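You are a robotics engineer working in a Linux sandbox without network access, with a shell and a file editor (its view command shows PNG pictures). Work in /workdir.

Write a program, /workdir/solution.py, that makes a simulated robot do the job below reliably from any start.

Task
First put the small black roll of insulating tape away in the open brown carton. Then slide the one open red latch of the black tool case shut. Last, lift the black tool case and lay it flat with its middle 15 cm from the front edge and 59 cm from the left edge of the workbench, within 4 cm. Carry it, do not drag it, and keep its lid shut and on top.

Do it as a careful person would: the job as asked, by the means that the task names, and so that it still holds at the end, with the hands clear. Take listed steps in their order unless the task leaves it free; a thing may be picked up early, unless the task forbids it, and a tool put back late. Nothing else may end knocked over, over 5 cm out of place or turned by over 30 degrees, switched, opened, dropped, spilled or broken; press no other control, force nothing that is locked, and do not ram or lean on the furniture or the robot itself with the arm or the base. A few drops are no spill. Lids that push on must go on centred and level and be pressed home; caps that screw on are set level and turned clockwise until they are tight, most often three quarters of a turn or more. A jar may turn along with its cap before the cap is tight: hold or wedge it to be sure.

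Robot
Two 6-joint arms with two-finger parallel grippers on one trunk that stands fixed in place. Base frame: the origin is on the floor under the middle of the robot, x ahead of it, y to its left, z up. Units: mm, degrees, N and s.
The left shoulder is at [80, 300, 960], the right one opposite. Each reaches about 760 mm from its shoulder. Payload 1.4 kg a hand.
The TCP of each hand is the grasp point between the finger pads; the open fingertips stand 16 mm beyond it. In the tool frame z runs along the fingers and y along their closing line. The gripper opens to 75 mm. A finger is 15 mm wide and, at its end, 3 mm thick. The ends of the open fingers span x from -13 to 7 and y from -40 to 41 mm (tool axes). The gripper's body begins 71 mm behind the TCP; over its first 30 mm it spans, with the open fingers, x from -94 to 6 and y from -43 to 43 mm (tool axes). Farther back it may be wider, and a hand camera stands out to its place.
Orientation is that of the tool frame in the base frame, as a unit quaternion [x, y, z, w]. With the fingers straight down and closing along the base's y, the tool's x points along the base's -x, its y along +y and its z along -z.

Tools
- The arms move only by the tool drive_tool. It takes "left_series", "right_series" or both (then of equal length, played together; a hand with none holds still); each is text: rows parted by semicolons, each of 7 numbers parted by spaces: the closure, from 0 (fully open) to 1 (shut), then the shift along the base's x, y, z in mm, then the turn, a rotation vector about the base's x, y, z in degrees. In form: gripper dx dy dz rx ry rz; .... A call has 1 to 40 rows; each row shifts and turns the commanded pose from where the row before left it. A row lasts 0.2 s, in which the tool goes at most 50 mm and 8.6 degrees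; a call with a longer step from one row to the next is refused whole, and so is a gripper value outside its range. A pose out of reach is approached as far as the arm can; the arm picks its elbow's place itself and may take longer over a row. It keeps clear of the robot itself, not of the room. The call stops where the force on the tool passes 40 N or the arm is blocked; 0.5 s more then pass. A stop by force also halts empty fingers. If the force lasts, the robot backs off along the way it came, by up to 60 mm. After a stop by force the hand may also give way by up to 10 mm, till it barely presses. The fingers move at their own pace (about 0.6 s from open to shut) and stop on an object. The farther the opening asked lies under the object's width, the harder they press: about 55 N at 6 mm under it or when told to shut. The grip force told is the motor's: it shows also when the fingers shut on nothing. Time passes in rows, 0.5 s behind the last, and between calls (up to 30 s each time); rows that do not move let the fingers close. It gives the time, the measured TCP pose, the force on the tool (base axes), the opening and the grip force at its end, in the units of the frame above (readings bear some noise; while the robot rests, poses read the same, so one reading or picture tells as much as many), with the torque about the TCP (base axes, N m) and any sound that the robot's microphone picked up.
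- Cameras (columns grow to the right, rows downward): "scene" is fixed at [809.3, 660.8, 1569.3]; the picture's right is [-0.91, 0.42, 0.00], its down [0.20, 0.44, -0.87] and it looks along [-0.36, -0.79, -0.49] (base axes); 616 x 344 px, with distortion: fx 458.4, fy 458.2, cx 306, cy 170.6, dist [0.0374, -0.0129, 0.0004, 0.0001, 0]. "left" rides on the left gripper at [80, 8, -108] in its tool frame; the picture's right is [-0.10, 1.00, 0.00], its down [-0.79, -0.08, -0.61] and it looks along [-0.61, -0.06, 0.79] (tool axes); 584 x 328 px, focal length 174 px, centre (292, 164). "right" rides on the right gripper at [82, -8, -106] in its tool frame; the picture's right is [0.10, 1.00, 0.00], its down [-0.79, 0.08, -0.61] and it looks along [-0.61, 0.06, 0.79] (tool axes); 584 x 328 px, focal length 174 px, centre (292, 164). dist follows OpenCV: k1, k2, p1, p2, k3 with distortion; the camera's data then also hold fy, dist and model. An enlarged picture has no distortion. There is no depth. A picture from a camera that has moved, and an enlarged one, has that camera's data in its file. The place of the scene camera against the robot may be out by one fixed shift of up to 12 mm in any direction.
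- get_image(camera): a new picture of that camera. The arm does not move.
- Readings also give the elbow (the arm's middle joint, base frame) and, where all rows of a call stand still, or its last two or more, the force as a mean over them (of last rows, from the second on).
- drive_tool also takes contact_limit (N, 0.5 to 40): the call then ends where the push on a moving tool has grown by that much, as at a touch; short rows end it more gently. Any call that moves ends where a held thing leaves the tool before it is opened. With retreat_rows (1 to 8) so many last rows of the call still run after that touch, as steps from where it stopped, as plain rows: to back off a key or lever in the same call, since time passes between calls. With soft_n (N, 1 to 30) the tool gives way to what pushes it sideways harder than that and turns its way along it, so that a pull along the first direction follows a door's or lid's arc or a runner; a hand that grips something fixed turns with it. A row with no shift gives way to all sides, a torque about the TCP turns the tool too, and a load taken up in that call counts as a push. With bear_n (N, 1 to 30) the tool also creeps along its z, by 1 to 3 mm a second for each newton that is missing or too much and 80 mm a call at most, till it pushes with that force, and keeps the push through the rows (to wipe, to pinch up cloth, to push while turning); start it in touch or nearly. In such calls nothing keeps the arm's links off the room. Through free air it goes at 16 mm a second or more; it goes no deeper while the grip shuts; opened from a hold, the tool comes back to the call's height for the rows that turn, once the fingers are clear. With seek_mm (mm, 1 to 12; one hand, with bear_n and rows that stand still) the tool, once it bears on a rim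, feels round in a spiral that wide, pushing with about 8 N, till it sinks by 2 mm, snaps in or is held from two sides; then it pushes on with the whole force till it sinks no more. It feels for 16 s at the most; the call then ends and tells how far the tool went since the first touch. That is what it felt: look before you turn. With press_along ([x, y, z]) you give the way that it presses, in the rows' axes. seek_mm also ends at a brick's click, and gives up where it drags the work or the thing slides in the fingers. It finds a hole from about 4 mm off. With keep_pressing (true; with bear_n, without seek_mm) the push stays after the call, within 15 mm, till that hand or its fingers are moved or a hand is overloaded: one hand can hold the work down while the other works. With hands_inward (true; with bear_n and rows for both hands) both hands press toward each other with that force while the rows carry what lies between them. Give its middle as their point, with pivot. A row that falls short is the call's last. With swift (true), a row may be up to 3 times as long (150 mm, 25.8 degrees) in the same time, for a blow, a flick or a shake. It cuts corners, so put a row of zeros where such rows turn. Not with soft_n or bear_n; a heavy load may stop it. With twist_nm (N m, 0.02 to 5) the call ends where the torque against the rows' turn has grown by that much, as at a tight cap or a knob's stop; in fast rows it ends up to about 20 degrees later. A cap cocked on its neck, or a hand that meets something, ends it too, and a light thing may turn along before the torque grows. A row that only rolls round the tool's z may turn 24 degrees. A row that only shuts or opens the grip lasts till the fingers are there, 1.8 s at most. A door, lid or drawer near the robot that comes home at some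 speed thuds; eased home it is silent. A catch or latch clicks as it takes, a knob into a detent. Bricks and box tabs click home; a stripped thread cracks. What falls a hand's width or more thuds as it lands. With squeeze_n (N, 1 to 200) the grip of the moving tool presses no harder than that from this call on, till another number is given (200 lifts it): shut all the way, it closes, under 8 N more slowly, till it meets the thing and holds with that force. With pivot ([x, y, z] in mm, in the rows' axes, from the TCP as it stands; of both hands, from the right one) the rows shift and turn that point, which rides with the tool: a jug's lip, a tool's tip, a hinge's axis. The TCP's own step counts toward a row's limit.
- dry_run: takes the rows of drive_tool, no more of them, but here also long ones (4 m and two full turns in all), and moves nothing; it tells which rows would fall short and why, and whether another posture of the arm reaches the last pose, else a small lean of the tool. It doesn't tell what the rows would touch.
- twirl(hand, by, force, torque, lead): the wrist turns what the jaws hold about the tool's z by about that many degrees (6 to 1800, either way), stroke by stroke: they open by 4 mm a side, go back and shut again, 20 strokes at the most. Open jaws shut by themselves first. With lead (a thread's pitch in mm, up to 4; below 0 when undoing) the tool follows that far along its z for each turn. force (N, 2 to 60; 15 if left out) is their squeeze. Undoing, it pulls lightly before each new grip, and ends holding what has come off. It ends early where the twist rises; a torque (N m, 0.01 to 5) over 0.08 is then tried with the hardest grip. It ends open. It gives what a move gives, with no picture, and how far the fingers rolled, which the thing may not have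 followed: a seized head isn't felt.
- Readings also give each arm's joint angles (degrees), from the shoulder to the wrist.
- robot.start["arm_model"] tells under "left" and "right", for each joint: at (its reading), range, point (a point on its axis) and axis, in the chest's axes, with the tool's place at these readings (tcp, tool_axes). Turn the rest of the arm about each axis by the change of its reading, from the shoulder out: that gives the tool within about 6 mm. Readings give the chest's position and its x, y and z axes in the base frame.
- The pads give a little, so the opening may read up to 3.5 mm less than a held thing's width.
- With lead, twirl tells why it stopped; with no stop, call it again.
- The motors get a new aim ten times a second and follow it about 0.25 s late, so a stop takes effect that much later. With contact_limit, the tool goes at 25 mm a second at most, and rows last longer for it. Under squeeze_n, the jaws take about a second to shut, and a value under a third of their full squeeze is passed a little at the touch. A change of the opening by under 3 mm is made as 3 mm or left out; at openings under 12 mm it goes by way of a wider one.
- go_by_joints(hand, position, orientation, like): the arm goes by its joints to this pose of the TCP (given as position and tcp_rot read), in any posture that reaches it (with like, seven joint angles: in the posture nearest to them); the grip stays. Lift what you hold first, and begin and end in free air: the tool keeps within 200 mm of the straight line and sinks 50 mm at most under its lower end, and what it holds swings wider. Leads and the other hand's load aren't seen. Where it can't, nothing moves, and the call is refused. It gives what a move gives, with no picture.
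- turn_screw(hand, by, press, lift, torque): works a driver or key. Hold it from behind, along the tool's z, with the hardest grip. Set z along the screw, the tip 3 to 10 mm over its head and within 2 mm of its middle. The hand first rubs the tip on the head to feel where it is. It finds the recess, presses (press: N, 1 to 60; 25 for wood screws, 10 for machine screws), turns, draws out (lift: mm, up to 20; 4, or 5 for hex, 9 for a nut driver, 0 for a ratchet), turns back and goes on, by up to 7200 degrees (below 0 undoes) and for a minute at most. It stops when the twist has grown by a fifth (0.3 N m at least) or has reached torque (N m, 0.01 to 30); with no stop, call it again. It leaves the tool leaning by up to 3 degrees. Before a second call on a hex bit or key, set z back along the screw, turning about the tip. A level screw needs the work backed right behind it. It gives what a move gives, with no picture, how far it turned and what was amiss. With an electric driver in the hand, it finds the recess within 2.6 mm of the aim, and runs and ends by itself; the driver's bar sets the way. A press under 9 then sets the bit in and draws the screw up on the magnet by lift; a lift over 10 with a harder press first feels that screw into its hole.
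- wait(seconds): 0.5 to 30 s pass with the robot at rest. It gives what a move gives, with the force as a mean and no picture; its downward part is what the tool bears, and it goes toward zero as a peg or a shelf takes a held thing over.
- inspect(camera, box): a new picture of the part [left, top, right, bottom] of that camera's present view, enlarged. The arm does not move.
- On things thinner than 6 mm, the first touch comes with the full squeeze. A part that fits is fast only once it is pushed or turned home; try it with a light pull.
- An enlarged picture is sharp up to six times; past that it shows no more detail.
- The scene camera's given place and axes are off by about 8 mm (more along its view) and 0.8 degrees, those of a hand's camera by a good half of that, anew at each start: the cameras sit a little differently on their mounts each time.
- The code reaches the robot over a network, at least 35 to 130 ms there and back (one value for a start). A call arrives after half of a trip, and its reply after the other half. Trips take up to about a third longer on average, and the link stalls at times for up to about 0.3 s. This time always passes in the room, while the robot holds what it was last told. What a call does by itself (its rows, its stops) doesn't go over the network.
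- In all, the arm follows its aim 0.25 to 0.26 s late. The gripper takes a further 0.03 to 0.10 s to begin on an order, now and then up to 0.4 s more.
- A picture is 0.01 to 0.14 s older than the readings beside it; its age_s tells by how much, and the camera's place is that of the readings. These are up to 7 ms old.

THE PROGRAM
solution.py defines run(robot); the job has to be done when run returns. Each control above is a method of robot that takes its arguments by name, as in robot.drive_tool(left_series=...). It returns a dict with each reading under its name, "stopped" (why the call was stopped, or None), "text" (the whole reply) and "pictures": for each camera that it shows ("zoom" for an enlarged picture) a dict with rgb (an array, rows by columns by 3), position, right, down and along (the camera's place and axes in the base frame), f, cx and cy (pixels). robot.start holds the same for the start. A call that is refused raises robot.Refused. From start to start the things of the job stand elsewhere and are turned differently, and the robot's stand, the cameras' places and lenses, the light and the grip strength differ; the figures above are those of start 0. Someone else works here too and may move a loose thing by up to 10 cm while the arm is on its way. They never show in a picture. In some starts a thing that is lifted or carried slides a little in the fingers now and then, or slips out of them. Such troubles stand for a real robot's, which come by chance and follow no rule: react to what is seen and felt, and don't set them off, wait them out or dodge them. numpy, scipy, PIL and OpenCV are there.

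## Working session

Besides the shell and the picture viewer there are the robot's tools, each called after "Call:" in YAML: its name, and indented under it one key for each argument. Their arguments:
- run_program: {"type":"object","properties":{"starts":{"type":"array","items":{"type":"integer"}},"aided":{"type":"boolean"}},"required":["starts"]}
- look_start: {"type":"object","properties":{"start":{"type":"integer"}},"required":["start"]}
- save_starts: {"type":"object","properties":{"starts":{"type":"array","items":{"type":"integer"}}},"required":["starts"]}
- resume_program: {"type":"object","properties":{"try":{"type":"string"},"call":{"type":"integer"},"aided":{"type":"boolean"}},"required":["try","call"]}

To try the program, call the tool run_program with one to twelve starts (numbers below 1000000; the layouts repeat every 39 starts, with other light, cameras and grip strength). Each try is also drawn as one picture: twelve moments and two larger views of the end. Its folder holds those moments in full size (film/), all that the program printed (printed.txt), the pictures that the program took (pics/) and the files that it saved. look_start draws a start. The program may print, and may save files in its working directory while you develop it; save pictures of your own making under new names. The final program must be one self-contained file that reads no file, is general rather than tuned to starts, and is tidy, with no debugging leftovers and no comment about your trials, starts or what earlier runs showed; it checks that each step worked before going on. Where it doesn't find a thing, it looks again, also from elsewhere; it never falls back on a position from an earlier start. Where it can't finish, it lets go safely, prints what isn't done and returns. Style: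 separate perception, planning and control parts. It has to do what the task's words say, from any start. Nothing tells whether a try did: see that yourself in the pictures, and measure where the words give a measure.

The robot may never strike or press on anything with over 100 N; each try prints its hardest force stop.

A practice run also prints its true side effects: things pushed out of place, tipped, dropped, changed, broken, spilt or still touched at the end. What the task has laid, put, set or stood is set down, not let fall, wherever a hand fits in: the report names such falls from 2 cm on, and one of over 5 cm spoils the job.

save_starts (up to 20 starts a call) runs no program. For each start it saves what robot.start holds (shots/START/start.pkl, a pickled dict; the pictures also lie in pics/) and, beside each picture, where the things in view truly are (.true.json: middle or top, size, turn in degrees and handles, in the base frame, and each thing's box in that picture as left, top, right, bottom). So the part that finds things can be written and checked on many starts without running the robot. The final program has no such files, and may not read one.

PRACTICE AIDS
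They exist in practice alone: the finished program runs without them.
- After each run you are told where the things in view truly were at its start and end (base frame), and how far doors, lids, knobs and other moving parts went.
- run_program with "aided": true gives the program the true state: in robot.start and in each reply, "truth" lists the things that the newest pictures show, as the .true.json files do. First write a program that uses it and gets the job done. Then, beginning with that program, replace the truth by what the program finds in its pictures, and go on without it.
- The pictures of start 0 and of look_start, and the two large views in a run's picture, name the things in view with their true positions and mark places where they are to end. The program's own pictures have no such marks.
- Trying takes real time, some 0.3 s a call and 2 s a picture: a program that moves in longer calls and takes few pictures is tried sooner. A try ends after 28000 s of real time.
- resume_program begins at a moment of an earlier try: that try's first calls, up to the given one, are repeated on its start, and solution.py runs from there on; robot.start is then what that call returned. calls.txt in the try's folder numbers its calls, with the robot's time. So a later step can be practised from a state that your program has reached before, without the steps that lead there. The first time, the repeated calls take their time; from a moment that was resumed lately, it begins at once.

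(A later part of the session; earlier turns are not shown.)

```bash
cd /workdir; cat src/h_job.py
```

```text
# ======================================================================================================
# The job: finding things and getting about
# ======================================================================================================
TRIES = 8
CLEAR_HEIGHT = 1000
CORNER_AROUND = vec(345, 200, BENCH_HEIGHT)
CORNER_VANTAGES = ((342, 300, 1046), (320, 260, 1060), (300, 290, 1040), (350, 240, 1070))      # of the left hand
VANTAGES = ((280, -380, 1080), (250, -480, 1060), (320, -250, 1120), (280, -380, 1080))
LOOK_AT = {CARTON: (vec(0, 0, 50), 300, (22, 6, 3, 2.5)),      # the point looked at, its distance and the spread
           CASE: (vec(-70, 0, 20), 320, (22, 6, 3, 2.5)),
           TAPE: (vec(0, 0, 0), 260, (60, 5, 0, 2))}


def rise_clear(hand):
    pose = hand.pose.shifted(Z * max(0, CLEAR_HEIGHT - hand.pose.p[2]))
    hand.move([pose])
    return pose


class Workplace:
    """The robot and what it has seen. The right hand does the work; the left one looks at the bench's corner."""

    def __init__(self, robot):
        self.robot = robot
        self.hand, self.left = Hand(robot, "right"), Hand(robot, "left")
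        self.eye, self.left_eye = HandCamera(robot, self.hand), HandCamera(robot, self.left)
        self.scene = Camera(robot, "scene")
        self.scene_error = np.zeros(3)
        self.seen = {}
        self.view = None        # the one in which the hand's camera last looked for a thing
        self.trail = []         # the hand's poses since it left free air
        self.grip = None        # the hand in the frame of the tape, while it holds it

    @contextmanager
    def attempt(self):
        """Where what is tried goes wrong, say so and back out of it."""
        try:
            yield
        except (Trouble, self.robot.Refused) as trouble:
            print(f"Setback: {trouble}.")
            with suppress(Trouble, self.robot.Refused):
                self.retreat()

    def find_corner(self):
        """Look at the bench's corner with the left hand till two sightings agree; then take that hand away again."""
        left, home = self.left, self.left.pose
        above, places = rise_clear(left), []
        try:
            for vantage in CORNER_VANTAGES:
                left.move([Pose(vec(*vantage), pointing(0, 20))])
                self.left_eye.calibrate()
                if corner := search_corner(self.left_eye.view(), CORNER_AROUND):
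                    if alike := [place for place in places if np.linalg.norm(place - corner.p) < 14]:
                        self.seen[BENCH_CORNER] = sighting(np.mean([corner.p, *alike], axis=0))
                        return
                    places.append(corner.p)
            raise Trouble("the workbench's corner was not found")
        finally:
            left.move([above, home])

    def look_from_afar(self, kind):
        """Search for the thing with the scene camera. Tells whether it was found."""
        corner = self.seen[BENCH_CORNER].p + self.scene_error
        last = [self.seen[kind].p + self.scene_error] if kind in self.seen else []
        if kind is CARTON:
            found = search_carton(self.scene, corner, (20, 3, 8, 0.3))
        elif kind is CASE:
            found = search_case(self.scene, corner, last)
        else:
            found = search_tape(self.scene, last[0], self.seen[CASE].p[2] + self.scene_error[2])
        if found:
            self.seen[kind] = sighting(found.p - self.scene_error, found.yaw)
        return found is not None

    def look(self, kind, spread):
        """Find the thing with the hand's camera, from where the hand is."""
        last = self.seen[kind]
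        self.view = self.eye.view_of(kind, last.p, spread[0])
        if kind in (CASE, CARTON):
            found = find_again(self.view, kind, last, spread)
        elif spread[0] > 40:
            found = find(self.view, kind, tape_guesses(last.p, self.seen[CASE].p[2], last.lean), spread, 12000)
        else:
            found = find(self.view, kind, [last], spread)
        if found:
            self.seen[kind] = found
        return found

    def confirm(self, kind, spread):
        """Look again at a thing that the hand is coming close to."""
        before = self.seen[kind]
        if not self.look(kind, spread) or np.linalg.norm(self.seen[kind].p - before.p) > 30:
            raise Trouble(f"the {kind.name} is not where it was")

    def locate(self, kind, first_side=0):
        """Go and look at the thing till it is seen where it was expected; else search for it and change sides."""
        offset, distance, spread = LOOK_AT[kind]
        for side in range(first_side, first_side + 5):
            expected = sighting(self.seen[kind].p, self.seen[kind].yaw)
            postures = list(look_postures(self.room(), expected.p + offset, distance, self.spheres()))
            if postures:
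                self.travel(postures[side % len(postures)])
            self.seen[kind] = expected
            found = self.look(kind, spread)
            if not found:
                self.look_from_afar(kind)
            elif kind is TAPE or np.linalg.norm(found.p - expected.p) < 50:
                return found
        raise Trouble(f"the {kind.name} was not found")

    def room(self, with_case=True):
        carton = self.seen[CARTON]
        blocks = bench_blocks(self.seen[BENCH_CORNER].p)
        blocks += carton_blocks(carton.pose) if carton.match else rough_carton_blocks(carton.pose)
        return Room(self.hand.arm, blocks + (case_blocks(self.seen[CASE].pose) if with_case else []))

    def spheres(self):
        hand = hand_spheres(self.hand.opening)
        return holding_tape(hand, self.grip) if self.grip else hand

    def travel(self, joints):
        """Go through free air."""
        path = self.room().route(self.hand.joints, joints, self.spheres())
        if path is None:
            raise Trouble("the arm found no free way")
        self.trail = []
        self.hand.fly([self.hand.arm.pose(step) for step in path[1:]])

    def travel_to(self, pose):
        self.travel(self.hand.arm.nearest(pose)[0])

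    def advance(self, pose, tolerance):
        """Go on slowly, close to things."""
        self.trail.append(self.hand.pose)
        self.hand.move([pose], SLOW, tolerance, 25)

    def retreat(self):
        """Go back into free air the way the hand came."""
        trail, self.trail = self.trail, []
        if trail:
            self.hand.move(trail[::-1], 1.5 * SLOW)

    def home_in(self, kind, pose_at, distances, spread):
        """Come at the thing, looking again at each distance. pose_at gives the hand's pose for a sighting there."""
        def goal(distance):
            return self.seen[kind].as_read(pose_at(self.seen[kind], distance))

        self.travel_to(goal(distances[0]))
        for distance in distances[1:]:
            self.confirm(kind, spread)
            self.advance(goal(distance), 3 if distance else 1.5)
            spread = (4, 4, min(spread[2], 1), 1)


def survey(place):
    """Find the bench's corner, the carton and the case. Where the arm hides them, it goes elsewhere."""
    for vantage in VANTAGES:
        with place.attempt():
            if BENCH_CORNER not in place.seen:
                place.find_corner()
            for kind in (CARTON, CASE):
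                if kind not in place.seen:
                    place.look_from_afar(kind)
            rise_clear(place.hand)
            place.eye.calibrate()
            if CARTON not in place.seen or CASE not in place.seen:
                place.hand.move([Pose(vec(*vantage), pointing(0, 25))])
                place.eye.calibrate()
                if found := search_carton(place.eye, place.seen[BENCH_CORNER].p, (20, 6, 8, 2)):
                    place.seen.setdefault(CARTON, found)
                continue
            rough = place.seen[CASE]
            place.scene_error = rough.p - place.locate(CASE).p
            return True
    return False


# ======================================================================================================
# The job: the tape
# ======================================================================================================
TAPE_SQUEEZE, HOOK_PRESS = 25, 4
STEEPEST_SETTING_TILT = 46      # with more, the hand's camera would meet the bench


def stow_tape(place):
    for _ in range(TRIES):
        with place.attempt():
            if place.grip:
                if not place.look(CARTON, LOOK_AT[CARTON][2]):
                    place.look_from_afar(CARTON)
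                set_down_near(place)
            carton = place.locate(CARTON, 1)
            if TAPE in place.seen and tape_lies_in(place.view, carton):
                return True
            stowing, _ = plan_stowing(place.room(), carton)
            place.seen.setdefault(TAPE, sighting(place.seen[CASE].p + CASE_HALF[2] * Z))
            fetch_tape(place, stowing)
            lower_into_carton(place, stowing)
    if place.grip:
        with place.attempt():
            set_down_near(place)
    return False


def fetch_tape(place, stowing):
    """Take the tape by its wall. Where it lies too far for that, it is first carried or drawn nearer."""
    for _ in range(5):
        place.locate(TAPE)
        if take_by_wall(place, stowing):
            return
        if take_from_outside(place):
            set_down_near(place)
        else:
            draw_nearer(place)
    raise Trouble("the tape cannot be brought within reach")


def take(place, grips, opening, widths, distances):
    """Take the tape with the first grip that is in reach. Tells whether there was one."""
    hand, tape = place.hand, place.seen[TAPE]
    grip = grip_in_reach(place.room(), tape, grips, hand_spheres(opening), 5)
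    if grip is None:
        return False
    hand.set_opening(opening)
    place.home_in(TAPE, lambda seen, distance: grip.shifted(seen.p).backed(distance), distances, (10, 7, 0, 1.5))
    hand.set_opening(0, TAPE_SQUEEZE)
    if not widths[0] < hand.opening < widths[1]:
        hand.set_opening(opening)
        raise Trouble("the fingers missed the tape")
    place.grip = Pose(np.zeros(3), turn(-Z * bearing(grip.R[:, 1]) + 90 * Z)) @ grip
    place.trail = [hand.pose.backed(15).shifted(20 * Z)]
    place.retreat()
    return True


def check_hold(place):
    if place.hand.opening < 5:
        place.grip, place.seen[TAPE] = None, sighting((*place.hand.pose.p[:2], BENCH_HEIGHT))
        raise Trouble("the tape has left the fingers")


def take_from_outside(place):
    azimuth = place.hand.arm.azimuth_to(place.seen[TAPE].p)
    grips = (outside_grip(azimuth + swing, tilt) for tilt in range(24, 70, 2) for swing in (0, 15, -15))
    return take(place, grips, FULL_OPENING, (38, 53), (75, 35, 0))


def take_by_wall(place, stowing):
    azimuth = place.hand.arm.azimuth_to(place.seen[TAPE].p)
    grips = (wall_grip(azimuth + swing, stowing.values[0], stowing.side) for swing in (0, 25, -25, 50, -50))
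    return take(place, grips, WALL_OPENING, (7, 19), (60, 26, 0))


def draw_nearer(place):
    """Hook the fingertips into the tape's hole and draw it toward the robot."""
    hand, tape = place.hand, place.seen[TAPE]
    azimuth = hand.arm.azimuth_to(tape.p)
    grips = (hook_grip(azimuth, tilt, roll, along)
             for along in (4, -4, -12) for tilt in range(40, 76, 2) for roll in (90, -90))
    grip = grip_in_reach(place.room(), tape, grips, SHUT_HAND, 0)
    if grip is None:
        raise Trouble("the tape is out of reach")
    hand.set_opening(0, TAPE_SQUEEZE)
    place.home_in(TAPE, lambda seen, distance: grip.shifted(seen.p + 0.2 * distance * Z).backed(distance),
                  (70, 28, 0), (10, 7, 0, 1.5))
    tape, hooked = place.seen[TAPE], Pose(hand.pose.p - 8 * Z, hand.aim.R)
    way = -np.clip(tape.p[0] - place.seen[CASE].p[0] + 30, 40, 130) * heading(azimuth)
    hand.drive([hand.arm.straining(hooked.shifted(share * way), -HOOK_PRESS * Z, 16 * Z)
                for share in np.linspace(0, 1, 4)], SLOW)
    place.seen[TAPE], place.trail = sighting(tape.p + way), [hand.pose.backed(10).shifted(45 * Z)]
    hand.drive([hand.pose], SLOW)
    place.retreat()


def set_down_near(place):
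    """Set the tape down near the bench's front, where the hand can stand upright over it."""
    hand = place.hand
    check_hold(place)
    tilt = np.degrees(np.arccos(-place.grip.R[2, 2]))
    slant = max(0, tilt - STEEPEST_SETTING_TILT)
    spot = free_spot(place.room(), place.seen[BENCH_CORNER].p)
    R = turn(Z * hand.arm.azimuth_to(spot)) @ turn(Y * slant)
    pose = Pose(spot + Z * TAPE_RADIUS * np.sin(np.radians(slant)), R) @ place.grip
    place.travel_to(pose.shifted(35 * Z))
    check_hold(place)
    free_lag = hand.lag[:3]
    for aim in hand.aims_for([pose.shifted(height * Z) for height in (8, 2, -4, -10)]):
        if not hand.drive([aim], SLOW / 2) or hand.lag[2] < free_lag[2] - 5:
            break
    hand.drive([Pose(hand.pose.p + free_lag, hand.aim.R)], SLOW / 2)
    hand.set_opening(hand.opening + 22)
    place.grip, place.seen[TAPE] = None, sighting(spot)
    hand.move([hand.pose.backed(25).shifted(35 * Z)])


def lower_into_carton(place, stowing):
    hand, grip = place.hand, stowing.grip
    check_hold(place)
    way, _ = stowing.entry(hand.arm, place.seen[CARTON], grip)
    place.travel(way[0])
    for stage, spread in ((1, (12, 7, 3, 2.5)), (2, (4, 4, 1, 1.5)), (3, (3, 3, 1, 1))):
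        check_hold(place)
        place.confirm(CARTON, spread)
        stowing, gap = plan_stowing(place.room(), place.seen[CARTON], stowing, grip)
        if gap < 0:
            raise Trouble("there is no room for the hand in the carton")
        way, _ = stowing.entry(hand.arm, place.seen[CARTON], grip)
        place.advance(hand.arm.pose(way[stage]), 2)
    hand.set_opening(RELEASE_OPENING)
    place.grip, place.seen[TAPE] = None, sighting(hand.pose.p)
    place.retreat()


# ======================================================================================================
# The job: the latch
# ======================================================================================================
THUMB_PRESS, THUMB_DRAG, MOST_DRAG = 7.0, 5.0, 11.0     # N, into the latch's face and along it


def shut_latch(place):
    """Push the open latch till it is seen shut. Without a click, it is pushed a second time."""
    sides, viewpoint, pushes = (1, -1), 0, 0
    for _ in range(TRIES):
        with place.attempt():
            case = place.locate(CASE, viewpoint)
            found = {side: seen for side in sides if (seen := latch_slide(place.eye, case, side))}
            side = max(found, key=lambda side: found[side][0], default=None)
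            shut_below = 8 if place.hand.clicks or not pushes else 3 if pushes > 1 else -np.inf
            if side and found[side][0] > shut_below:
                sides, (slide, place.seen[LATCHES[side]]) = (side,), found[side]
                push_latch(place, side, max(slide, 0), THUMB_PRESS + min(pushes, 2))
                pushes += 1
            elif len(found) == len(sides):
                return True
            else:
                viewpoint += 2
    return False


def push_latch(place, side, slide, press):
    """Slide the latch by friction, as with a thumb. The aim follows the fingertips, so that the forces stay."""
    hand, kind = place.hand, LATCHES[side]
    R = next(thumb_turns(place.room(False), place.seen[CASE], place.seen[kind], side), None)
    if R is None:
        raise Trouble("there is no room for the hand at the latch")

    def thumb(*at):
        return place.seen[kind].as_read(place.seen[kind].pose @ thumb_pose(side, R, *at))

    hand.set_opening(0, 20)
    place.travel_to(thumb(6, 25, 45))
    for at, spread in ((THUMB_NEAR, (9, 7, 0.5, 1.5)), ((6, 2), (3, 3, 0.5, 0.7))):
        place.confirm(kind, spread)
        place.advance(thumb(*at), 3)
    _, way, normal = (place.seen[kind].pose.R @ part for part in latch_track(side))
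    touch = thumb(6, -3).shifted(Z * hand.lag[2])
    hand.drive([hand.arm.straining(touch, -press * normal, 16 * Z)], SLOW)
    touch = touch.shifted(normal * ((hand.pose.p - touch.p) @ normal))
    start, clicks, gone, drag = hand.pose.p, hand.clicks, 0.0, THUMB_DRAG
    while hand.clicks == clicks and gone < slide + 12 and drag <= MOST_DRAG and not hand.stopped:
        hand.drive([hand.arm.straining(touch.shifted(-gone * way), -press * normal - drag * way, 16 * Z)], SLOW)
        before, gone = gone, max(gone, (start - hand.pose.p) @ way)
        drag += gone - before < 3
    hand.drive([Pose(hand.pose.p + 8 * normal, touch.R)])
    place.trail = [thumb(-10, 25, 45)]
    place.retreat()


# ======================================================================================================
# The job: the case
# ======================================================================================================
CASE_WEIGHT = 9.3
EAR_PUSH = 28           # how far the aim goes toward the ear, for the finger to lie against it
MOST_SAG = 12           # with more, the case's hinge comes close to the bench
CLOSE_ENOUGH = 20


def move_case(place):
    for attempt in range(2 * TRIES):
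        with place.attempt():
            case = place.locate(CASE, 1 - attempt % 2)
            goal = case_goal(place.hand.arm, place.seen[BENCH_CORNER].p, place.seen[CARTON])
            if np.linalg.norm((case.p - goal.p)[:2]) < CLOSE_ENOUGH:
                return True
            try:
                take_case(place)
                carry_case(place, goal)
            finally:
                let_go_of_case(place)
    return False


def take_case(place):
    """Pinch the handle with a finger against the ear. The tall ear keeps the case from swinging down."""
    hand = place.hand
    tilt = least_tilt(hand.arm, place.seen[CASE], place.seen[CASE].pose, HANDLE_ROOT)
    hand.set_opening(CASE_OPENING)
    place.home_in(CASE, lambda seen, height: seen.pose @ raised(handle_grip(tilt), height), (95, 65, 0), (10, 7, 2, 2))
    hand.drive([hand.aim.shifted(EAR_PUSH * place.seen[CASE].pose.R[:, 1])], SLOW)
    place.trail = []


def carry_case(place, goal):
    """Lift the case, carry it low over the bench and set it down; sooner where it sags in the fingers."""
    hand, case = place.hand, place.seen[CASE]
    held_at, middle = case.pose.local(hand.pose.p), hand.pose.local(case.p)
    for squeeze in (15, FULL_SQUEEZE):
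        hand.set_opening(0, squeeze)
    if not 17 < hand.opening < 27:
        raise Trouble("the fingers missed the handle")
    lying, taken = place.eye.view(), hand.pose.p

    def holding(station, height):
        at = held_at + height * Z
        return case.as_read(station @ case_grip(at, least_tilt(hand.arm, case, station, at)))

    def carried_to(pose):
        for _ in range(3):
            hand.drive(hand.aims_for([pose]), 1.5 * SLOW)
            if hand.stopped or sag_of_held_case(lying, place.eye.view(), case, held_at) > MOST_SAG:
                return False
            if np.linalg.norm(hand.pose.p - pose.p) < 8:
                break
        return True

    stations = carry_stations(case, goal)
    lift = [hand.arm.straining(holding(case.pose, height), CASE_WEIGHT * Z, middle) for height in (0, LIFT_HEIGHT)]
    held = hand.drive(lift, 2 * SLOW)
    for station, height in stations:
        if not (held := held and carried_to(holding(station, height))):
            break
    place.seen[CASE] = sighting(case.p + (hand.pose.p - taken) * vec(1, 1, 0), bearing(station.R[:, 0]))
    if hand.opening < 15:
        raise Trouble("the case has left the fingers")
    if held:
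        hand.drive(hand.aims_for([holding(station, -6)]), SLOW)
    hand.drive([Pose(vec(*hand.pose.p[:2], taken[2] - 2), turn(3 * Y) @ holding(station, 0).R)], SLOW)
    if not held:
        raise Trouble("the case sags in the fingers")


def let_go_of_case(place):
    hand = place.hand
    if not place.trail and hand.pose.p[2] < CLEAR_HEIGHT:
        hand.set_opening(CASE_OPENING)
        free = hand.pose.shifted(-7 * place.seen[CASE].pose.R[:, 1])
        place.trail = [raised(free, 95), free]
    place.retreat()


STEPS = ((survey, "finding the things"), (stow_tape, "putting the tape in the carton"),
         (shut_latch, "shutting the latch"), (move_case, "carrying the case to its place"))


def run(robot):
    place = Workplace(robot)
    for index, (step, _) in enumerate(STEPS):
        if not step(place):
            print("Not done:", "; ".join(words for _, words in STEPS[index:]))
            return
    print("Done.")
```

```bash
cd /workdir; cat src/e_plan.py; cat src/a_head.py
```

```text
# ======================================================================================================
# Planning: what the arm reaches, and what it would touch
# ======================================================================================================
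BENCH_HEIGHT = 900
JOINT_MARGINS = vec(5, 5, 18, 4, 6, 3)      # kept from the ends of the ranges, shoulder to wrist
JOINT_STIFFNESS = vec(80, 80, 80, 12, 12, 12)       # N m per radian
WRIST, EARLIEST_WRIST_END = 3, 75           # the joint that bends the hand down, and its reading


def pointing(azimuth, tilt, roll=0.0):
    """Fingers leaning forward from straight down toward the azimuth; at roll 0 they close level."""
    return turn(Z * azimuth) @ turn(-Y * tilt) @ np.diag([-1.0, 1, -1]) @ turn(Z * roll)


class Arm:
    def __init__(self, start, side):
        model = start["arm_model"][side]
        chest = Pose(vec(*start["chest position"]), np.array(start["chest axes"], float).T)
        self.used = [i for i, axis in enumerate(model["axis"]) if np.any(axis)]
        self.rest, ranges, points, axes = (np.array(model[key], float)[self.used]
                                           for key in ("at", "range", "point", "axis"))
        self.low, self.high = ranges[:, 0] + JOINT_MARGINS, ranges[:, 1] - JOINT_MARGINS
        self.points, self.axes = chest.apply(points), unit(axes) @ chest.R.T
        tool_axes = Rotation.from_matrix(np.array(model["tool_axes"], float).T).as_matrix()
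        self.tool = chest @ Pose(vec(*model["tcp"]), tool_axes)

    def azimuth_to(self, point):
        return bearing(point - self.points[0])

    def chain(self, joints):
        """The tool's pose, and a point and the axis of each joint."""
        link, points, axes = Pose(np.zeros(3), np.eye(3)), [], []
        for point, axis, R in zip(self.points, self.axes, turn(self.axes * (joints - self.rest)[:, None])):
            points.append(link.apply(point))
            axes.append(link.R @ axis)
            link = link @ Pose(point - R @ point, R)
        return link @ self.tool, np.array(points), np.array(axes)

    def pose(self, joints):
        return self.chain(joints)[0]

    def nearest(self, pose, seed=None):
        """The joints that come nearest to the pose, and what they miss it by."""
        joints = vec(0, 30, 80, 30, 90, 0) if seed is None else seed
        for _ in range(30):
            tool, points, axes = self.chain(joints)
            error = np.append(pose.p - tool.p, 200 * np.radians(rotvec_of(pose.R @ tool.R.T)))
            slopes = np.hstack([np.cross(axes, tool.p - points), 200 * axes])
            step = np.degrees(np.linalg.solve(slopes @ slopes.T + 20 * np.eye(6), slopes @ error))
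            before, joints = joints, np.clip(joints + step / max(1, np.abs(step).max() / 30), self.low, self.high)
            if np.abs(joints - before).max() < 0.02:
                break
        return joints, np.linalg.norm(error)

    def solve(self, pose, seed=None):
        joints, miss = self.nearest(pose, seed)
        return joints if miss < 0.5 else None

    def learn_wrist_end(self, joints, turn_lag):
        """The wrist can meet its end some degrees before its reading does. Where it has, plans keep short of that."""
        at_end = joints[WRIST] > EARLIEST_WRIST_END and turn_lag @ self.chain(joints)[2][WRIST] > 3
        if at_end:
            self.high[WRIST] = min(self.high[WRIST], joints[WRIST]) - 1.5
        return at_end

    def straining(self, pose, force, at):
        """The aim under which the soft joints stand at the pose and exert the force at a point of the tool frame."""
        joints, _ = self.nearest(pose)
        tool, points, axes = self.chain(joints)
        torques = np.cross(axes, tool.apply(at) - points) @ force / 1000
        return pose @ tool.inverse() @ self.pose(joints + np.degrees(torques / JOINT_STIFFNESS))


def beads(corners, spacing, radius):
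    points = np.vstack([marks_along(None, corners, spacing).points, corners])
    return np.column_stack([points, np.full(len(points), radius)])


def hand_spheres(opening):
    """Spheres (x, y, z, radius) that cover the hand, in the tool frame."""
    spheres = [beads([(-44, 0, -100), (-44, 0, -170)], 20, 32), beads([(-15, -8, -122), (80, -8, -122)], 8, 8),
               [(86, -8, -115, 22)]]
    for side in (1, -1):
        outer, _, slanted = finger_corners(side, opening)
        heel = outer[-1, 1]
        spheres += [beads(outer, 6, 0.5), beads(slanted + Y * side * 2, 6, 1.5),
                    beads([(6, heel, -66), (-40, heel, -66), slanted[-1]], 8, 4),
                    beads([outer[0] - X * 6, (-40, heel, -55)], 8, 2)]
    for x in (0, -28, -58, -87):
        spheres += [beads([(x, -37, z), (x, 37, z)], 8, 7) for z in (-77, -94)]
    return np.vstack(spheres)


def block(pose, low, high):
    """A box that spans from low to high in the frame of the pose."""
    low, high = vec(*low), vec(*high)
    return Pose(pose.apply((low + high) / 2), pose.R), (high - low) / 2


def case_blocks(case):
    blocks = [block(case, (-83, -150, -38), CASE_HALF), block(case, (-141, -60, -12), (-117, 60, 12))]
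    for side in (1, -1):
        middle, way, normal = latch_track(side)
        ear = case @ Pose(middle, np.column_stack([way, normal, np.cross(way, normal)]))
        blocks += [block(ear, (-42, -40, -22), (50, -LATCH_PROUD, 22)), block(ear, (-38, -40, -34), (50, -9, 34))]
    return blocks


def carton_blocks(carton):
    blocks = [block(carton, (*-CARTON_HALF, 0), (*CARTON_HALF, 10))]
    for corner, a, b in carton_panels()[:-1]:
        frame = carton @ Pose(corner, np.column_stack([unit(a), unit(b), unit(np.cross(a, b))]))
        blocks.append(block(frame, (0, 0, -2), (np.linalg.norm(a), np.linalg.norm(b), 2)))
    return blocks


def rough_carton_blocks(carton):
    """The room that the carton may take up, whichever way its flaps stand."""
    return [block(carton, (-80, -80, 0), (80, 80, 2 * CARTON_HEIGHT))]


class Room:
    """Boxes that the arm has to keep off."""

    def __init__(self, arm, blocks):
        self.arm = arm
        self.centres, self.axes = (np.array([getattr(pose, part) for pose, _ in blocks]) for part in "pR")
        self.halves = np.array([half for _, half in blocks])

    def gap(self, spheres):
        beyond = np.abs((spheres[None, :, :3] - self.centres[:, None]) @ self.axes) - self.halves[:, None]
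        distance = np.linalg.norm(np.maximum(beyond, 0), axis=2) + np.minimum(beyond.max(axis=2), 0)
        return (distance - spheres[:, 3]).min()

    def hand_gap(self, pose, hand):
        return self.gap(np.column_stack([pose.apply(hand[:, :3]), hand[:, 3]]))

    def arm_gap(self, joints, hand):
        tool, points, _ = self.arm.chain(joints)
        links = [points[4] + 15 * unit(points[4] - points[5]), *np.linspace(points[2], points[3], 7)]
        return min(self.hand_gap(tool, hand), self.gap(np.column_stack([links, np.full(len(links), 42)])))

    def passable(self, path, hand, margin):
        """Whether the path keeps the margin; near its ends it need keep no more than they do."""
        places = np.array([self.arm.pose(joints).p for joints in path])
        needed = np.full(len(path), float(margin))
        for end in (0, -1):
            away = np.linalg.norm(places - places[end], axis=1)
            needed = np.minimum(needed, self.arm_gap(path[end], hand) - 4 + 0.2 * away)
        order = np.argsort(np.abs(np.arange(len(path)) - len(path) / 2))
        return all(self.arm_gap(path[i], hand) >= needed[i] for i in order)

    def route(self, start, goal, hand, margin=40):
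        """Joint steps from start to goal: straight if that is free, else by the shortest free detour."""
        def through(*stops):
            legs = [np.linspace(a, b, 2 + int(np.abs((b - a) * vec(1, 1, 1, 0.7, 0.5, 0.4)).max() / 2))[1:]
                    for a, b in zip(stops, stops[1:])]
            return np.vstack([stops[0], *legs])

        rng = np.random.default_rng(0)
        swerves = rng.standard_normal((400, 6)) * vec(10, 14, 14, 16, 10, 20) * np.linspace(0.3, 2, 400)[:, None]
        detours = np.clip(start + (goal - start) * rng.uniform(0, 1, (400, 1)) + swerves, self.arm.low, self.arm.high)
        for wanted in (margin, margin / 2):
            options = ([start, stop, goal] for stop in detours if self.arm_gap(stop, hand) > wanted)
            for stops in chain([[start, goal]], options):
                if self.passable(path := through(*stops), hand, wanted):
                    return path
        return None

    def reach(self, pose, hand, least_gap):
        """The joints for the pose, if it can be taken with that gap."""
        joints = self.arm.solve(pose)
        return joints if joints is not None and self.arm_gap(joints, hand) >= least_gap else None


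def bench_blocks(corner):
    """The bench, and the strip along its back where loose things may lie."""
    frame = Pose(corner, np.eye(3))
    return [block(frame, (0, -1700, -60), (660, 0, 0)), block(frame, (250, -420, 0), (660, 0, 46))]


def behind_tips(hand):
    return hand[hand[:, 2] < -20]


# ======================================================================================================
# Planning: where to look from, and how to hold and place the tape
# ======================================================================================================
SHUT_HAND = hand_spheres(0)
WALL_OPENING, RELEASE_OPENING = 30, 23
NEST = vec(-2, -16, 24 + TAPE_HALF_HEIGHT)      # in the carton: the tape's middle when it rests on the spacers
ENTRY_SWINGS = (11, 7.5, 4, 0)                  # the shoulder's lift on the way down into the carton
SPARE_REACH = 15                                # kept in hand for what a closer look may change


def look_postures(room, target, distance, hand):
    """Joints from which the hand's camera sees the target clear of the fingers, from several sides."""
    for swing, side in ((0, 0), (0, 1), (30, 0), (0, -1), (-30, 0)):
        in_tool = vec(80, 0, -108) + distance * unit(vec(-0.33 if side else -0.21, -0.58 * side, 0.98))
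        turns = (pointing(room.arm.azimuth_to(target) + swing, tilt, 95 * side) for tilt in range(10, 70, 4))
        postures = (room.reach(Pose(target - R @ in_tool, R), hand, 35) for R in turns)
        yield from islice((joints for joints in postures if joints is not None), 1)


def outside_grip(azimuth, tilt):
    """The hand round the tape, from the tape's middle."""
    R = pointing(azimuth, tilt)
    return Pose(3 * Z - 8 * R[:, 2], R)


def wall_grip(azimuth, tilt, side):
    """The hand with one finger in the tape's hole, from the tape's middle."""
    R = pointing(azimuth, tilt)
    tips = 16 * heading(azimuth + 90 * side) + (6 * np.sin(np.radians(tilt)) - 3) * Z
    return Pose(tips - 16 * R[:, 2], R)


def hook_grip(azimuth, tilt, roll, along):
    """The shut fingers on their side, where they reach farthest, with their tips just over the tape's hole."""
    R = pointing(azimuth, tilt, roll)
    return Pose(along * heading(azimuth) + (TAPE_HALF_HEIGHT + 7) * Z - 16 * R[:, 2], R)


def grip_in_reach(room, tape, grips, hand, least_gap):
    """The first of the grips that the arm reaches with some room to spare, or else the one with most room."""
    options = []
    for grip in grips:
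        pose = tape.as_read(grip.shifted(tape.p))
        joints = room.arm.solve(pose.shifted(8 * heading(room.arm.azimuth_to(pose.p)) + 8 * Z))
        if joints is not None:
            options.append((room.hand_gap(grip.shifted(tape.p), behind_tips(hand)), grip))
            if options[-1][0] > 10:
                break
    gap, grip = max(options, key=lambda option: option[0], default=(-1, None))
    return grip if gap > least_gap else None


def free_spot(room, corner):
    """A place for the tape near the bench's front and the arm, with room round it."""
    spots = [vec(corner[0] + 70, room.arm.points[0, 1] - aside, BENCH_HEIGHT + TAPE_HALF_HEIGHT)
             for aside in (40, 100, 160, -20, 220, -80)]
    return max(spots, key=lambda spot: min(room.gap(np.array([[*spot[:2], BENCH_HEIGHT + 110, 0]])), 105))


def holding_tape(hand, grip):
    """The hand's spheres with those of the tape that it holds."""
    ring = beads([16 * heading(angle) for angle in range(0, 361, 30)], 20, TAPE_HALF_HEIGHT + 1)
    return np.vstack([hand, np.column_stack([grip.local(ring[:, :3]), ring[:, 3]])])


@dataclass(frozen=True)
class Stowing:
    """A way of putting the tape in: the grip's side, and values for tilt, azimuth, slant (2), shift (2) and rise."""
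    side: int
    values: np.ndarray

    @property
    def grip(self):
        return wall_grip(0, self.values[0], self.side)

    def release_pose(self, carton, grip):
        _, azimuth, *slant, dx, dy, rise = self.values
        rise += TAPE_RADIUS * np.sin(np.radians(np.hypot(*slant)))
        return Pose(carton.pose.apply(NEST + vec(dx, dy, rise)), turn(vec(*slant, 0)) @ turn(Z * azimuth)) @ grip

    def entry(self, arm, carton, grip):
        """The joints on the way down to the release, and what they miss it by."""
        joints, miss = arm.nearest(carton.as_read(self.release_pose(carton, grip)))
        return [joints - vec(0, swing, 0, 0, 0, 0) for swing in ENTRY_SWINGS], miss


def plan_stowing(room, carton, earlier=None, grip=None):
    """The stowing that keeps the hand farthest from the carton, and that gap. A grip that is given is kept."""
    azimuth = room.arm.azimuth_to(carton.p)
    low, high = vec(5, azimuth - 120, -14, -14, -2, -3, 4), vec(42, azimuth + 120, 14, 14, 2, 3, 11)
    hand, true_turn = hand_spheres(RELEASE_OPENING), turn(-carton.lean)
    spare = (0 if grip else SPARE_REACH) * heading(azimuth)
    farther = sighting(carton.p + spare, carton.yaw, carton.lean)

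    def gap(stowing):
        postures, miss = stowing.entry(room.arm, farther, grip or stowing.grip)
        poses = [room.arm.pose(joints) for joints in postures[1:]]
        return min(room.hand_gap(Pose(pose.p - spare, true_turn @ pose.R), hand) for pose in poses) - 3 * miss

    def worth(stowing):
        return min(gap(stowing), 15) - 0.2 * np.hypot(*stowing.values[2:4]) - 0.35 * stowing.values[6]

    def improved(stowing, steps):
        best = worth(stowing)
        for size in np.linspace(1, 0.15, steps):
            change = size * rng.standard_normal(7) * vec(0 if grip else 4, 10, 4, 4, 1.5, 2, 2)
            variant = Stowing(stowing.side, np.clip(stowing.values + change, low, high))
            if (value := worth(variant)) > best:
                best, stowing = value, variant
        return stowing

    rng = np.random.default_rng(0)
    if earlier is None:
        seeds = sorted((Stowing(side, values) for side in (1, -1) for values in rng.uniform(low, high, (60, 7))),
                       key=worth)
        earlier = max((improved(seed, 60) for seed in seeds[-4:]), key=worth)
    stowing = improved(earlier, 100)
    return stowing, gap(stowing)


# ======================================================================================================
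# Planning: how to push the latch and carry the case
# ======================================================================================================
SHUT_TIPS = box_corners((-5.5, -3, 16), (6.2, 3, 16))
FINGER_EDGES = unit(np.array([(0, 0, -1), (-44, 0, -46)]))      # their directions from the tip back
THUMB_NEAR = (6, 12, 10)        # along, off and up: where the fingers wait before the latch
CASE_OPENING = 44
HANDLE_ROOT = vec(-125, 36, -14)        # where the fingers go down, a little way from the case's left ear
LEVEL_TILT, HANDLE_ROLL = 6, 102        # the hand with its pads flat on the handle
SPARE_TILT = 2                          # keeps the elbow from going straight and the wrist from its end
LIFT_HEIGHT, CARRY_HEIGHT, CARRY_STRIDE = 22, 32, 42
GOAL = vec(150, -590, CASE_HALF[2])     # from the bench's front left corner
FAR_SIGHT = 12 * X                      # the hand's camera sees the case about this much too far ahead


def thumb_pose(side, R, along, off, up=6.0):
    """The shut fingers with their foremost corner at a place before a latch's face, from that face's middle."""
    _, way, normal = latch_track(side)
    tips = SHUT_TIPS @ R.T
    return Pose(along * way + off * normal + up * Z - tips[np.argmin(tips @ normal)], R)


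def thumb_turns(room, case, latch, side):
    """Orientations of the hand, in the case's axes, with which only the fingertips meet the latch; the best first."""
    on_case, normal = Room(room.arm, case_blocks(case.pose)), latch_track(side)[2]
    options = []
    for azimuth, tilt, roll in product(range(-42, 51, 7), range(20, 61, 5), range(-95, 96, 10)):
        R = pointing(azimuth * side, tilt, roll)
        facing = unit(R @ vec(80, 0, -124)) @ normal
        leaning = (FINGER_EDGES @ R.T @ normal).min()
        if facing > 0.1 and leaning > 0.1:
            poses = [latch.pose @ thumb_pose(side, R, *at) for at in ((6, 0), (-LATCH_TRAVEL, 0), THUMB_NEAR)]
            gap = min(room.hand_gap(pose, SHUT_HAND) for pose in poses)
            if gap > 0 and on_case.hand_gap(poses[1], behind_tips(SHUT_HAND)) > 5:
                options.append((min(gap, 22) + 6 * facing + 25 * min(leaning, 0.4) - abs(azimuth) / 20, poses, R))
    return (R for _, poses, R in sorted(options, key=lambda option: -option[0])
            if all(room.arm.solve(latch.as_read(pose)) is not None for pose in poses))


def case_grip(at, tilt):
    return Pose(at, pointing(0, tilt, HANDLE_ROLL))


def handle_grip(tilt):
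    """The open fingers astride the handle, as deep as the lower fingertip can go over the bench."""
    lowest = 16 * np.cos(np.radians(tilt)) + CASE_OPENING / 2 * np.sin(np.radians(tilt)) + 4 - CASE_HALF[2]
    return case_grip(vec(*HANDLE_ROOT[:2], max(HANDLE_ROOT[2], lowest)), tilt)


def raised(pose, height):
    """The pose higher up, where the arm only reaches with the fingers leaning forward."""
    return Pose(pose.p + height * vec(-0.15, 0, 1), turn(-0.16 * height * Y) @ pose.R)


def least_tilt(arm, case, station, at):
    """The tilt nearest to level with which the arm reaches, with some to spare, a point of the case at the station."""
    tilts = range(LEVEL_TILT, LEVEL_TILT + 20)
    poses = ((tilt, case.as_read(station @ case_grip(at, tilt - SPARE_TILT))) for tilt in tilts)
    return next((tilt for tilt, pose in poses if arm.solve(pose) is not None), tilts[-1])


def case_goal(arm, corner, carton):
    """The case's place; moved and turned a little away from the carton where that is close."""
    room = Room(arm, carton_blocks(carton.pose))
    rim = [(-141, 68), (-91, 150), (140, 150)]
    case = np.vstack([beads([(x, y, z) for x, y in rim], 10, 0) for z in (-30, 0, 30, 70)])
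    hand, grip = hand_spheres(CASE_OPENING), case_grip(HANDLE_ROOT + 10 * Y, LEVEL_TILT)
    for shift in (0, 4, 8, 12):
        goal = sighting(corner + GOAL + FAR_SIGHT - shift * Y, shift / 2)
        if min(room.hand_gap(goal.pose, case), room.hand_gap(goal.pose @ grip, behind_tips(hand))) > 25:
            break
    return goal


def carry_stations(case, goal):
    """The poses on the bench that the case passes over, each with its height above it."""
    shift, swing = (goal.p - case.p) * vec(1, 1, 0), wrapped(goal.yaw - case.yaw)
    shares = np.linspace(0, 1, 2 + int(np.linalg.norm(shift) / CARRY_STRIDE))
    return [(sighting(case.p + share * shift, case.yaw + share * swing).pose, CARRY_HEIGHT if share else LIFT_HEIGHT)
            for share in shares]


"""Put the tape away in the carton, slide the open latch shut and carry the tool case to its place.

Units are mm, degrees, N and s. Places are in the robot's base frame unless a name says otherwise.
The parts are: geometry, perception, planning, control and the job itself.
"""
import re
from contextlib import contextmanager, suppress
from dataclasses import dataclass, replace
from functools import reduce
from itertools import chain, islice, product

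import cv2
import numpy as np
from scipy.spatial.transform import Rotation

# ======================================================================================================
# Geometry
# ======================================================================================================
X, Y, Z = np.eye(3)


def vec(*values):
    return np.array(values, float)


def unit(v):
    return v / np.maximum(np.linalg.norm(v, axis=-1, keepdims=True), 1e-9)


def turn(rotvec):
    """The rotation matrix (or matrices) of a rotation vector in degrees."""
    return Rotation.from_rotvec(np.radians(rotvec)).as_matrix()


def rotvec_of(matrix):
    return np.degrees(Rotation.from_matrix(matrix).as_rotvec())


def wrapped(angle):
    return (angle + 180) % 360 - 180


def bearing(v):
    return np.degrees(np.arctan2(v[1], v[0]))


def heading(angle):
    return vec(np.cos(np.radians(angle)), np.sin(np.radians(angle)), 0)


@dataclass(frozen=True)
class Pose:
    p: np.ndarray
    R: np.ndarray

    def apply(self, points):
        return np.asarray(points, float) @ self.R.T + self.p

    def local(self, points):
        return (np.asarray(points, float) - self.p) @ self.R

    def shifted(self, shift):
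        return Pose(self.p + shift, self.R)

    def backed(self, distance):
        """The pose drawn back along its own z."""
        return self.shifted(-distance * self.R[:, 2])

    def step_to(self, other):
        """The shift and the rotation vector that lead from this pose to the other."""
        return np.append(other.p - self.p, rotvec_of(other.R @ self.R.T))

    def stepped(self, step):
        return Pose(self.p + step[:3], turn(step[3:]) @ self.R)

    def __matmul__(self, other):
        return Pose(self.apply(other.p), self.R @ other.R)

    def inverse(self):
        return Pose(-self.p @ self.R, self.R.T)
```

View /workdir/runs/054_start122/film.png

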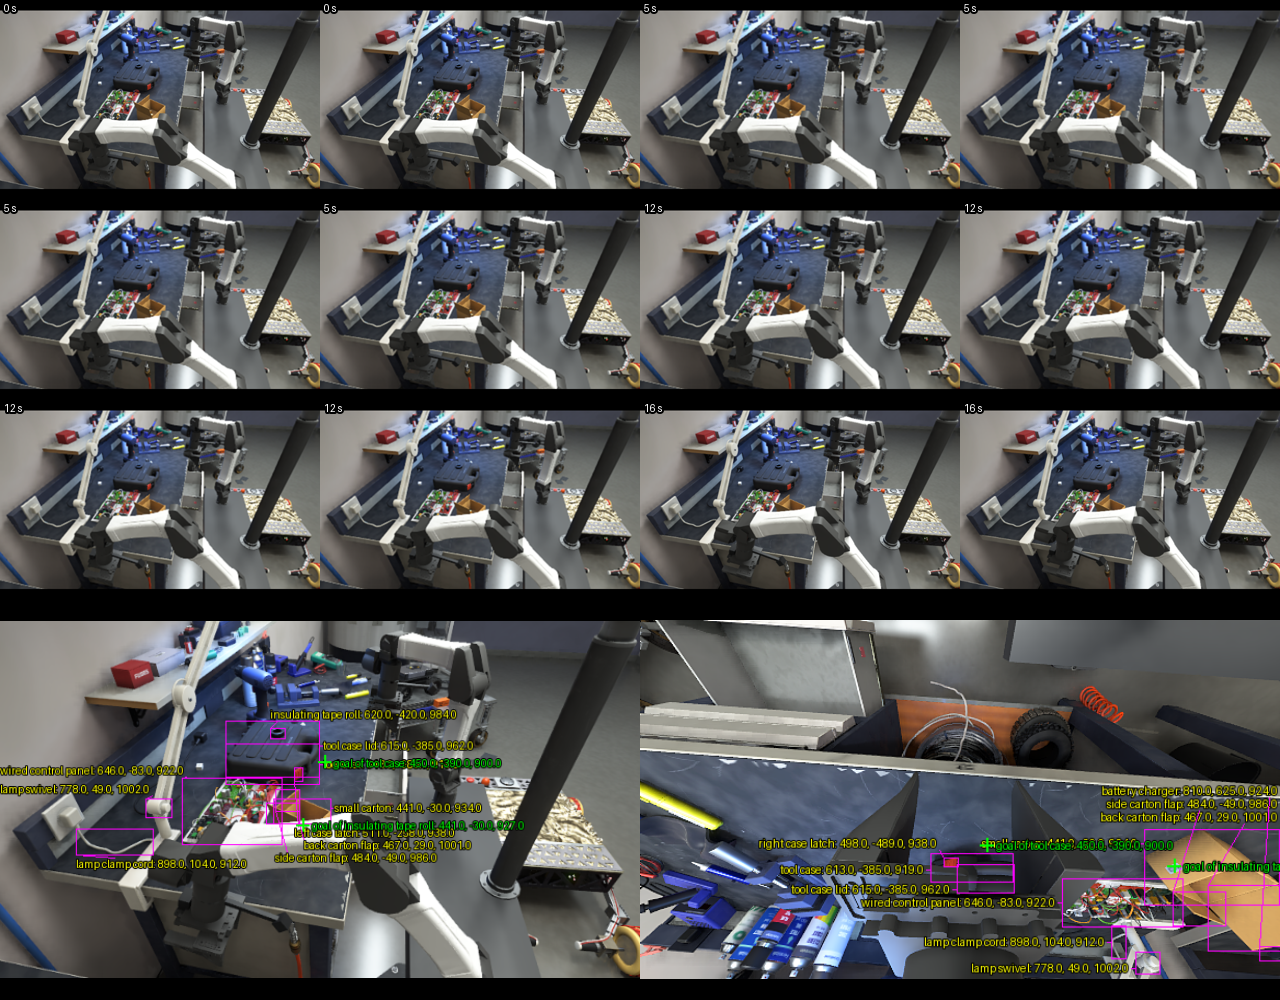

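```bash
cd /workdir; cat src/d_cameras.py; cat dev/mk.sh dev/ed.py dev/jl.py; ls dev; ls runs/054_start122/pics | head -40
```

```text
# ======================================================================================================
# Perception: the cameras
# ======================================================================================================
@dataclass(frozen=True)
class Kind:
    name: str
    shape: callable
    half: tuple             # of a box round it
    least_match: float
    blur: float


CASE = Kind("tool case", case_shape, (140, 150, 38), 0.17, 10)
CARTON = Kind("carton", carton_shape, (110, 110, 130), 0.21, 8)
TAPE = Kind("tape", tape_shape, (45, 45, 25), 0.3, 5)
LATCHES = {side: Kind("latch", latch_shape(side), (25, 25, 25), 0.12, 5) for side in (1, -1)}
BENCH_CORNER = Kind("workbench's corner", bench_corner_shape, (250, 330, 30), 0.3, 7)
SURE_MATCH = 0.33


class Camera:
    """A camera that stands still."""

    def __init__(self, robot, name):
        self.robot, self.name = robot, name
        self.lens = View(robot.start["pictures"][name])

    def picture(self, points=None):
        """A new picture, enlarged round the points where they fill only a part of it."""
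        if points is not None:
            pixels = np.clip(self.lens.project(points), 0, self.lens.size)
            share = max((np.ptp(pixels, axis=0) / self.lens.size).max(), 1 / 6)
            if share < 0.85:
                size = share * self.lens.size
                low = np.clip((pixels.min(axis=0) + pixels.max(axis=0) - size) / 2, 0, self.lens.size - size)
                box = [int(edge) for edge in (*low, *(low + size))]
                return self.robot.inspect(camera=self.name, box=box)["pictures"]["zoom"]
        return self.robot.get_image(camera=self.name)["pictures"][self.name]

    def view(self, points=None):
        return View(self.picture(points))

    def view_of(self, kind, place, doubt):
        reach = vec(*kind.half) + 1.5 * doubt * vec(1, 1, 0.3)
        return self.view(place + box_corners(-reach, reach))


class HandCamera(Camera):
    """A camera on a hand. Its true place on the hand is found from where it sees the fingers."""

    def __init__(self, robot, hand):
        super().__init__(robot, hand.side)
        self.hand = hand
        self.given_mount = self.mount = hand.pose.inverse() @ self.lens.camera
        self.mount_match = 0.0
        self.calibrate(robot.start["pictures"][self.name])

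    def calibrate(self, picture=None):
        view, shape = View(picture or self.picture()), fingers_shape(self.hand.opening)
        view.camera, view.pivot = self.given_mount, self.given_mount.p
        best = best_fits(view, shape, [sighting((0, 0, 0))], (4, 4, 4, 0, 0.3, 0.3, 0.3), blur_mm=3)[0]
        if best.match > self.mount_match:
            self.mount, self.mount_match = view.seen_pose(best.values).inverse() @ self.given_mount, best.match

    def view(self, points=None):
        self.lens.camera = self.hand.pose @ self.mount
        view = View(self.picture(points))
        tool = view.camera @ self.given_mount.inverse()
        view.camera, view.pivot = tool @ self.mount, tool.p
        view.hide([tool.apply(solid) for solid in gripper_solids(self.hand.opening)])
        return view


def find(view, kind, guesses, spread, tries=3000):
    """The best sighting near the guesses, or None. Spread: across, in height, in yaw and in lean."""
    across, height, yaw, lean = spread
    fits = best_fits(view, kind.shape, guesses, (across, across, height, yaw, lean, lean, lean), tries, kind.blur)
    if kind.name == CARTON.name:
        fits = [replace(fit, match=fit.match + (carton_overlap(view, fit) - 0.9) / 2) for fit in fits]
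    best = max(fits, key=lambda fit: fit.match)
    return best if best.match >= kind.least_match else None


def find_widely(view, kind, last, height_spread, lean_spread):
    """The carton or the case, wherever it may have been moved to from its last sighting."""
    if kind is CARTON:
        places = [place for place in brown_patches(view, last.p[2] + 50) if np.linalg.norm(place - last.p) < 250]
        return find_carton_at(view, places, last.p[2], (20, height_spread, 8, lean_spread), last.lean)
    guesses = [sighting(last.p + vec(x, y, 0), last.yaw, last.lean) for x, y in product((-50, 50), repeat=2)]
    return find(view, kind, guesses, (35, height_spread, 10, lean_spread), 6000)


def find_again(view, kind, last, spread):
    """A sighting near the last one. Where that is weak or has shifted, a wide search may find a better one."""
    near = find(view, kind, [last], spread)
    if near and near.match > SURE_MATCH and np.linalg.norm(near.p - last.p) < 15:
        return near
    far, lead = find_widely(view, kind, last, spread[1], spread[3]), 0.12 if last.match else 0.02
    return far if far and (not near or far.match > near.match + lead) else near


def find_carton_at(view, places, height, spread, lean=(0, 0, 0)):
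    guesses = [sighting((*place[:2], height), yaw, lean) for place in places[:3] for yaw in range(0, 360, 20)]
    return find(view, CARTON, guesses, spread, 400) if guesses else None


def tape_guesses(around, case_height, lean=(0, 0, 0)):
    """The tape near that place, on the case's lid or on the bench."""
    return [sighting((*around[:2], case_height + level + TAPE_HALF_HEIGHT), 0, lean)
            for level in (CASE_HALF[2], -CASE_HALF[2])]


def search(camera, kind, places, guesses_at, spread, tries, sure):
    """Look closely at one place after the other, till a sighting is sure. Gives the best one, or None."""
    best = None
    for place in places:
        found = find(camera.view_of(kind, place, spread[0]), kind, guesses_at(place), spread, tries)
        if found and (best is None or found.match > best.match):
            best = found
        if best and best.match > sure:
            break
    return best


def search_corner(view, around):
    guesses = [sighting(around + vec(x, y, 0)) for x, y in product(range(-80, 81, 40), range(-75, 76, 50))]
    return find(view, BENCH_CORNER, guesses, (22, 4, 0.3, 1.5), 400)


def search_case(camera, corner, first_places):
    grid = [corner + vec(x, y, CASE_HALF[2]) for y in (-600, -750, -450, -900) for x in (300, 180)]
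    return search(camera, CASE, first_places + grid, lambda place: [sighting(place, yaw) for yaw in (0, -25, 25)],
                  (45, 4, 8, 0.3), 6000, 0.3)


def search_tape(camera, around, case_height):
    grid = [around + vec(x, y, 0) for x, y in product((0, -170, 170), repeat=2)]
    return search(camera, replace(TAPE, least_match=0.35), grid, lambda place: tape_guesses(place, case_height),
                  (70, 3, 0, 0.3), 15000, 0.45)


def search_carton(camera, corner, spread):
    view = camera.view()
    places = [place for place in brown_patches(view, corner[2] + 50)
              if -60 < place[0] - corner[0] < 660 and place[1] < corner[1] + 60]
    return find_carton_at(view, places, corner[2], spread)


def tape_lies_in(view, carton):
    """Whether a tape's worth of something that is not brown shows through the carton's opening."""
    pose = view.seen_pose(carton.values)
    points = np.array(list(product(range(-40, 41, 2), range(-44, 45, 2), [35.0])))
    points = points[first_hit(carton_panels(), pose.local(view.camera.p), points) > 1]
    if not len(points):
        return False
    dark = ((view.brownness() < 0.2) * view.clear).astype(np.float32)
    dark = cv2.erode(dark, np.ones((3, 3)))
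    return 4 * view.read(dark, view.project(pose.apply(points))).sum() > 200


def latch_slide(eye, case, side):
    """How far the latch stands open, and its sighting; None where it is not seen."""
    middle, way, _ = latch_track(side)
    guesses = [sighting(case.pose.apply(middle + slide * way), case.yaw, case.lean) for slide in (0, 13, 26)]
    kind = replace(LATCHES[side], least_match=0.25)
    latch = find(eye.view_of(kind, guesses[1].p, 12), kind, guesses, (4, 2, 0, 0.2), 500)
    return latch and ((case.pose.local(latch.p) - middle) @ way, latch)


def sag_of_held_case(before, after, case, handle):
    """How far the case's hinge has sunk against the hand between two of its views, judged by the lid's edges."""
    edges = before.field(EDGE, 2)
    pixels = np.argwhere(np.linalg.norm(edges, axis=2) > 0.25)[::3, ::-1]
    lid = case.pose.local(before.on_level(pixels, case.p[2] + CASE_HALF[2]))
    keep = (np.abs(lid[:, :2] - vec(15, 45)) < vec(105, 100)).all(axis=1)
    lid, edges = lid[keep], edges[pixels[keep, 1], pixels[keep, 0]]
    carried = after.camera @ before.camera.inverse() @ case.pose

    def likeness(way):
        swing, drop = way
        moved = (lid - handle) @ turn(swing * Y).T + handle - drop * Z
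        return (edges * after.read(after.field(EDGE, 2), after.project(carried.apply(moved)))).sum()

    swing, drop = max(product(np.arange(-6, 15, 0.5), range(-4, 26)), key=likeness)
    if likeness((swing, drop)) < 0.4 * (edges ** 2).sum():
        return np.inf
    return drop + (CASE_HALF[0] - handle[0]) * np.sin(np.radians(max(swing, 0)))

#!/bin/bash
# mk.sh [0|1 verbose | final] [extra file]
cd /workdir
if [ "$1" = final ]; then cat src/[a-z]_*.py > solution.py; else (cat src/[a-z]_*.py $2; echo; echo "VERBOSE=${1:-1}; SKIP_=\"$SKIP\""; cat dev/hook.py) > solution.py; fi
python3 -m py_compile solution.py && wc -l solution.py
def sub(p,a,b):
    p='/workdir/src/'+p; s=open(p).read(); assert s.count(a)==1,(p,a,s.count(a)); open(p,'w').write(s.replace(a,b))
def between(p,a,b,new):
    p='/workdir/src/'+p; s=open(p).read(); i=s.index(a); j=s.index(b,i) if b else len(s); open(p,'w').write(s[:i]+new+s[j:])
# jl.py START a b : joints and their lag
__name__='x'
exec(open('/workdir/dev/lag.py').read())
exec([l for l in open('/workdir/dev/hook.py') if l.startswith('ST0=')][0])
d=lastrun(sys.argv[1]); L=lags(d)
arm=Arm({**ST0,**list(L.values())[0][0]},'right'); arm.low-=30; arm.high+=30
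for i,(c,rows,l,r) in L.items():
    if int(sys.argv[2])<=i<=int(sys.argv[3]):
        T=tool(c); q=np.delete(c['right_joint angles'],2)
        qa=arm.nearest(Pose(T.p+l,turn(r)@T.R),q)[0]; q0=arm.nearest(T,q)[0]
        print(i,np.round(T.p).astype(int).tolist(),q.tolist(),'lag',np.round(qa-q0,1).tolist(),'T',c['right_wrist_torque'],'OOR' if any('out of reach' in k for k in c) else '')
base.py
carry.py
cartons.pkl
cs.py
ed.py
ev.py
fing.txt
hook.py
jl.py
kin.py
lag.py
last.sh
lib.py
mk.sh
mo.py
pc.py
r48_0.pkl
r48_1.pkl
sf.py
t1.py
t10.py
t11.py
t12.py
t13.py
t14.py
t15.py
t16.py
t17.py
t18.py
t19.py
t2.py
t20.py
t21.py
t22.py
t23.py
t24.py
t25.py
t26.py
t27.py
t28.py
t29.py
t3.py
t30.py
t31.py
t32.py
t33.py
t34.py
t35.py
t36.py
t37.py
t38.py
t39.py
t4.py
t40.py
t41.py
t42.py
t43.py
t44.py
t45.py
t46.py
t47.py
t48.py
t49.py
t5.py
t50.py
t51.py
t6.py
t7.py
t8.py
t9.py
util.py
x1.py
x2.py
x3.py
x4.py
000_left.json
000_left.png
000_right.json
000_right.png
000_scene.json
000_scene.png
```

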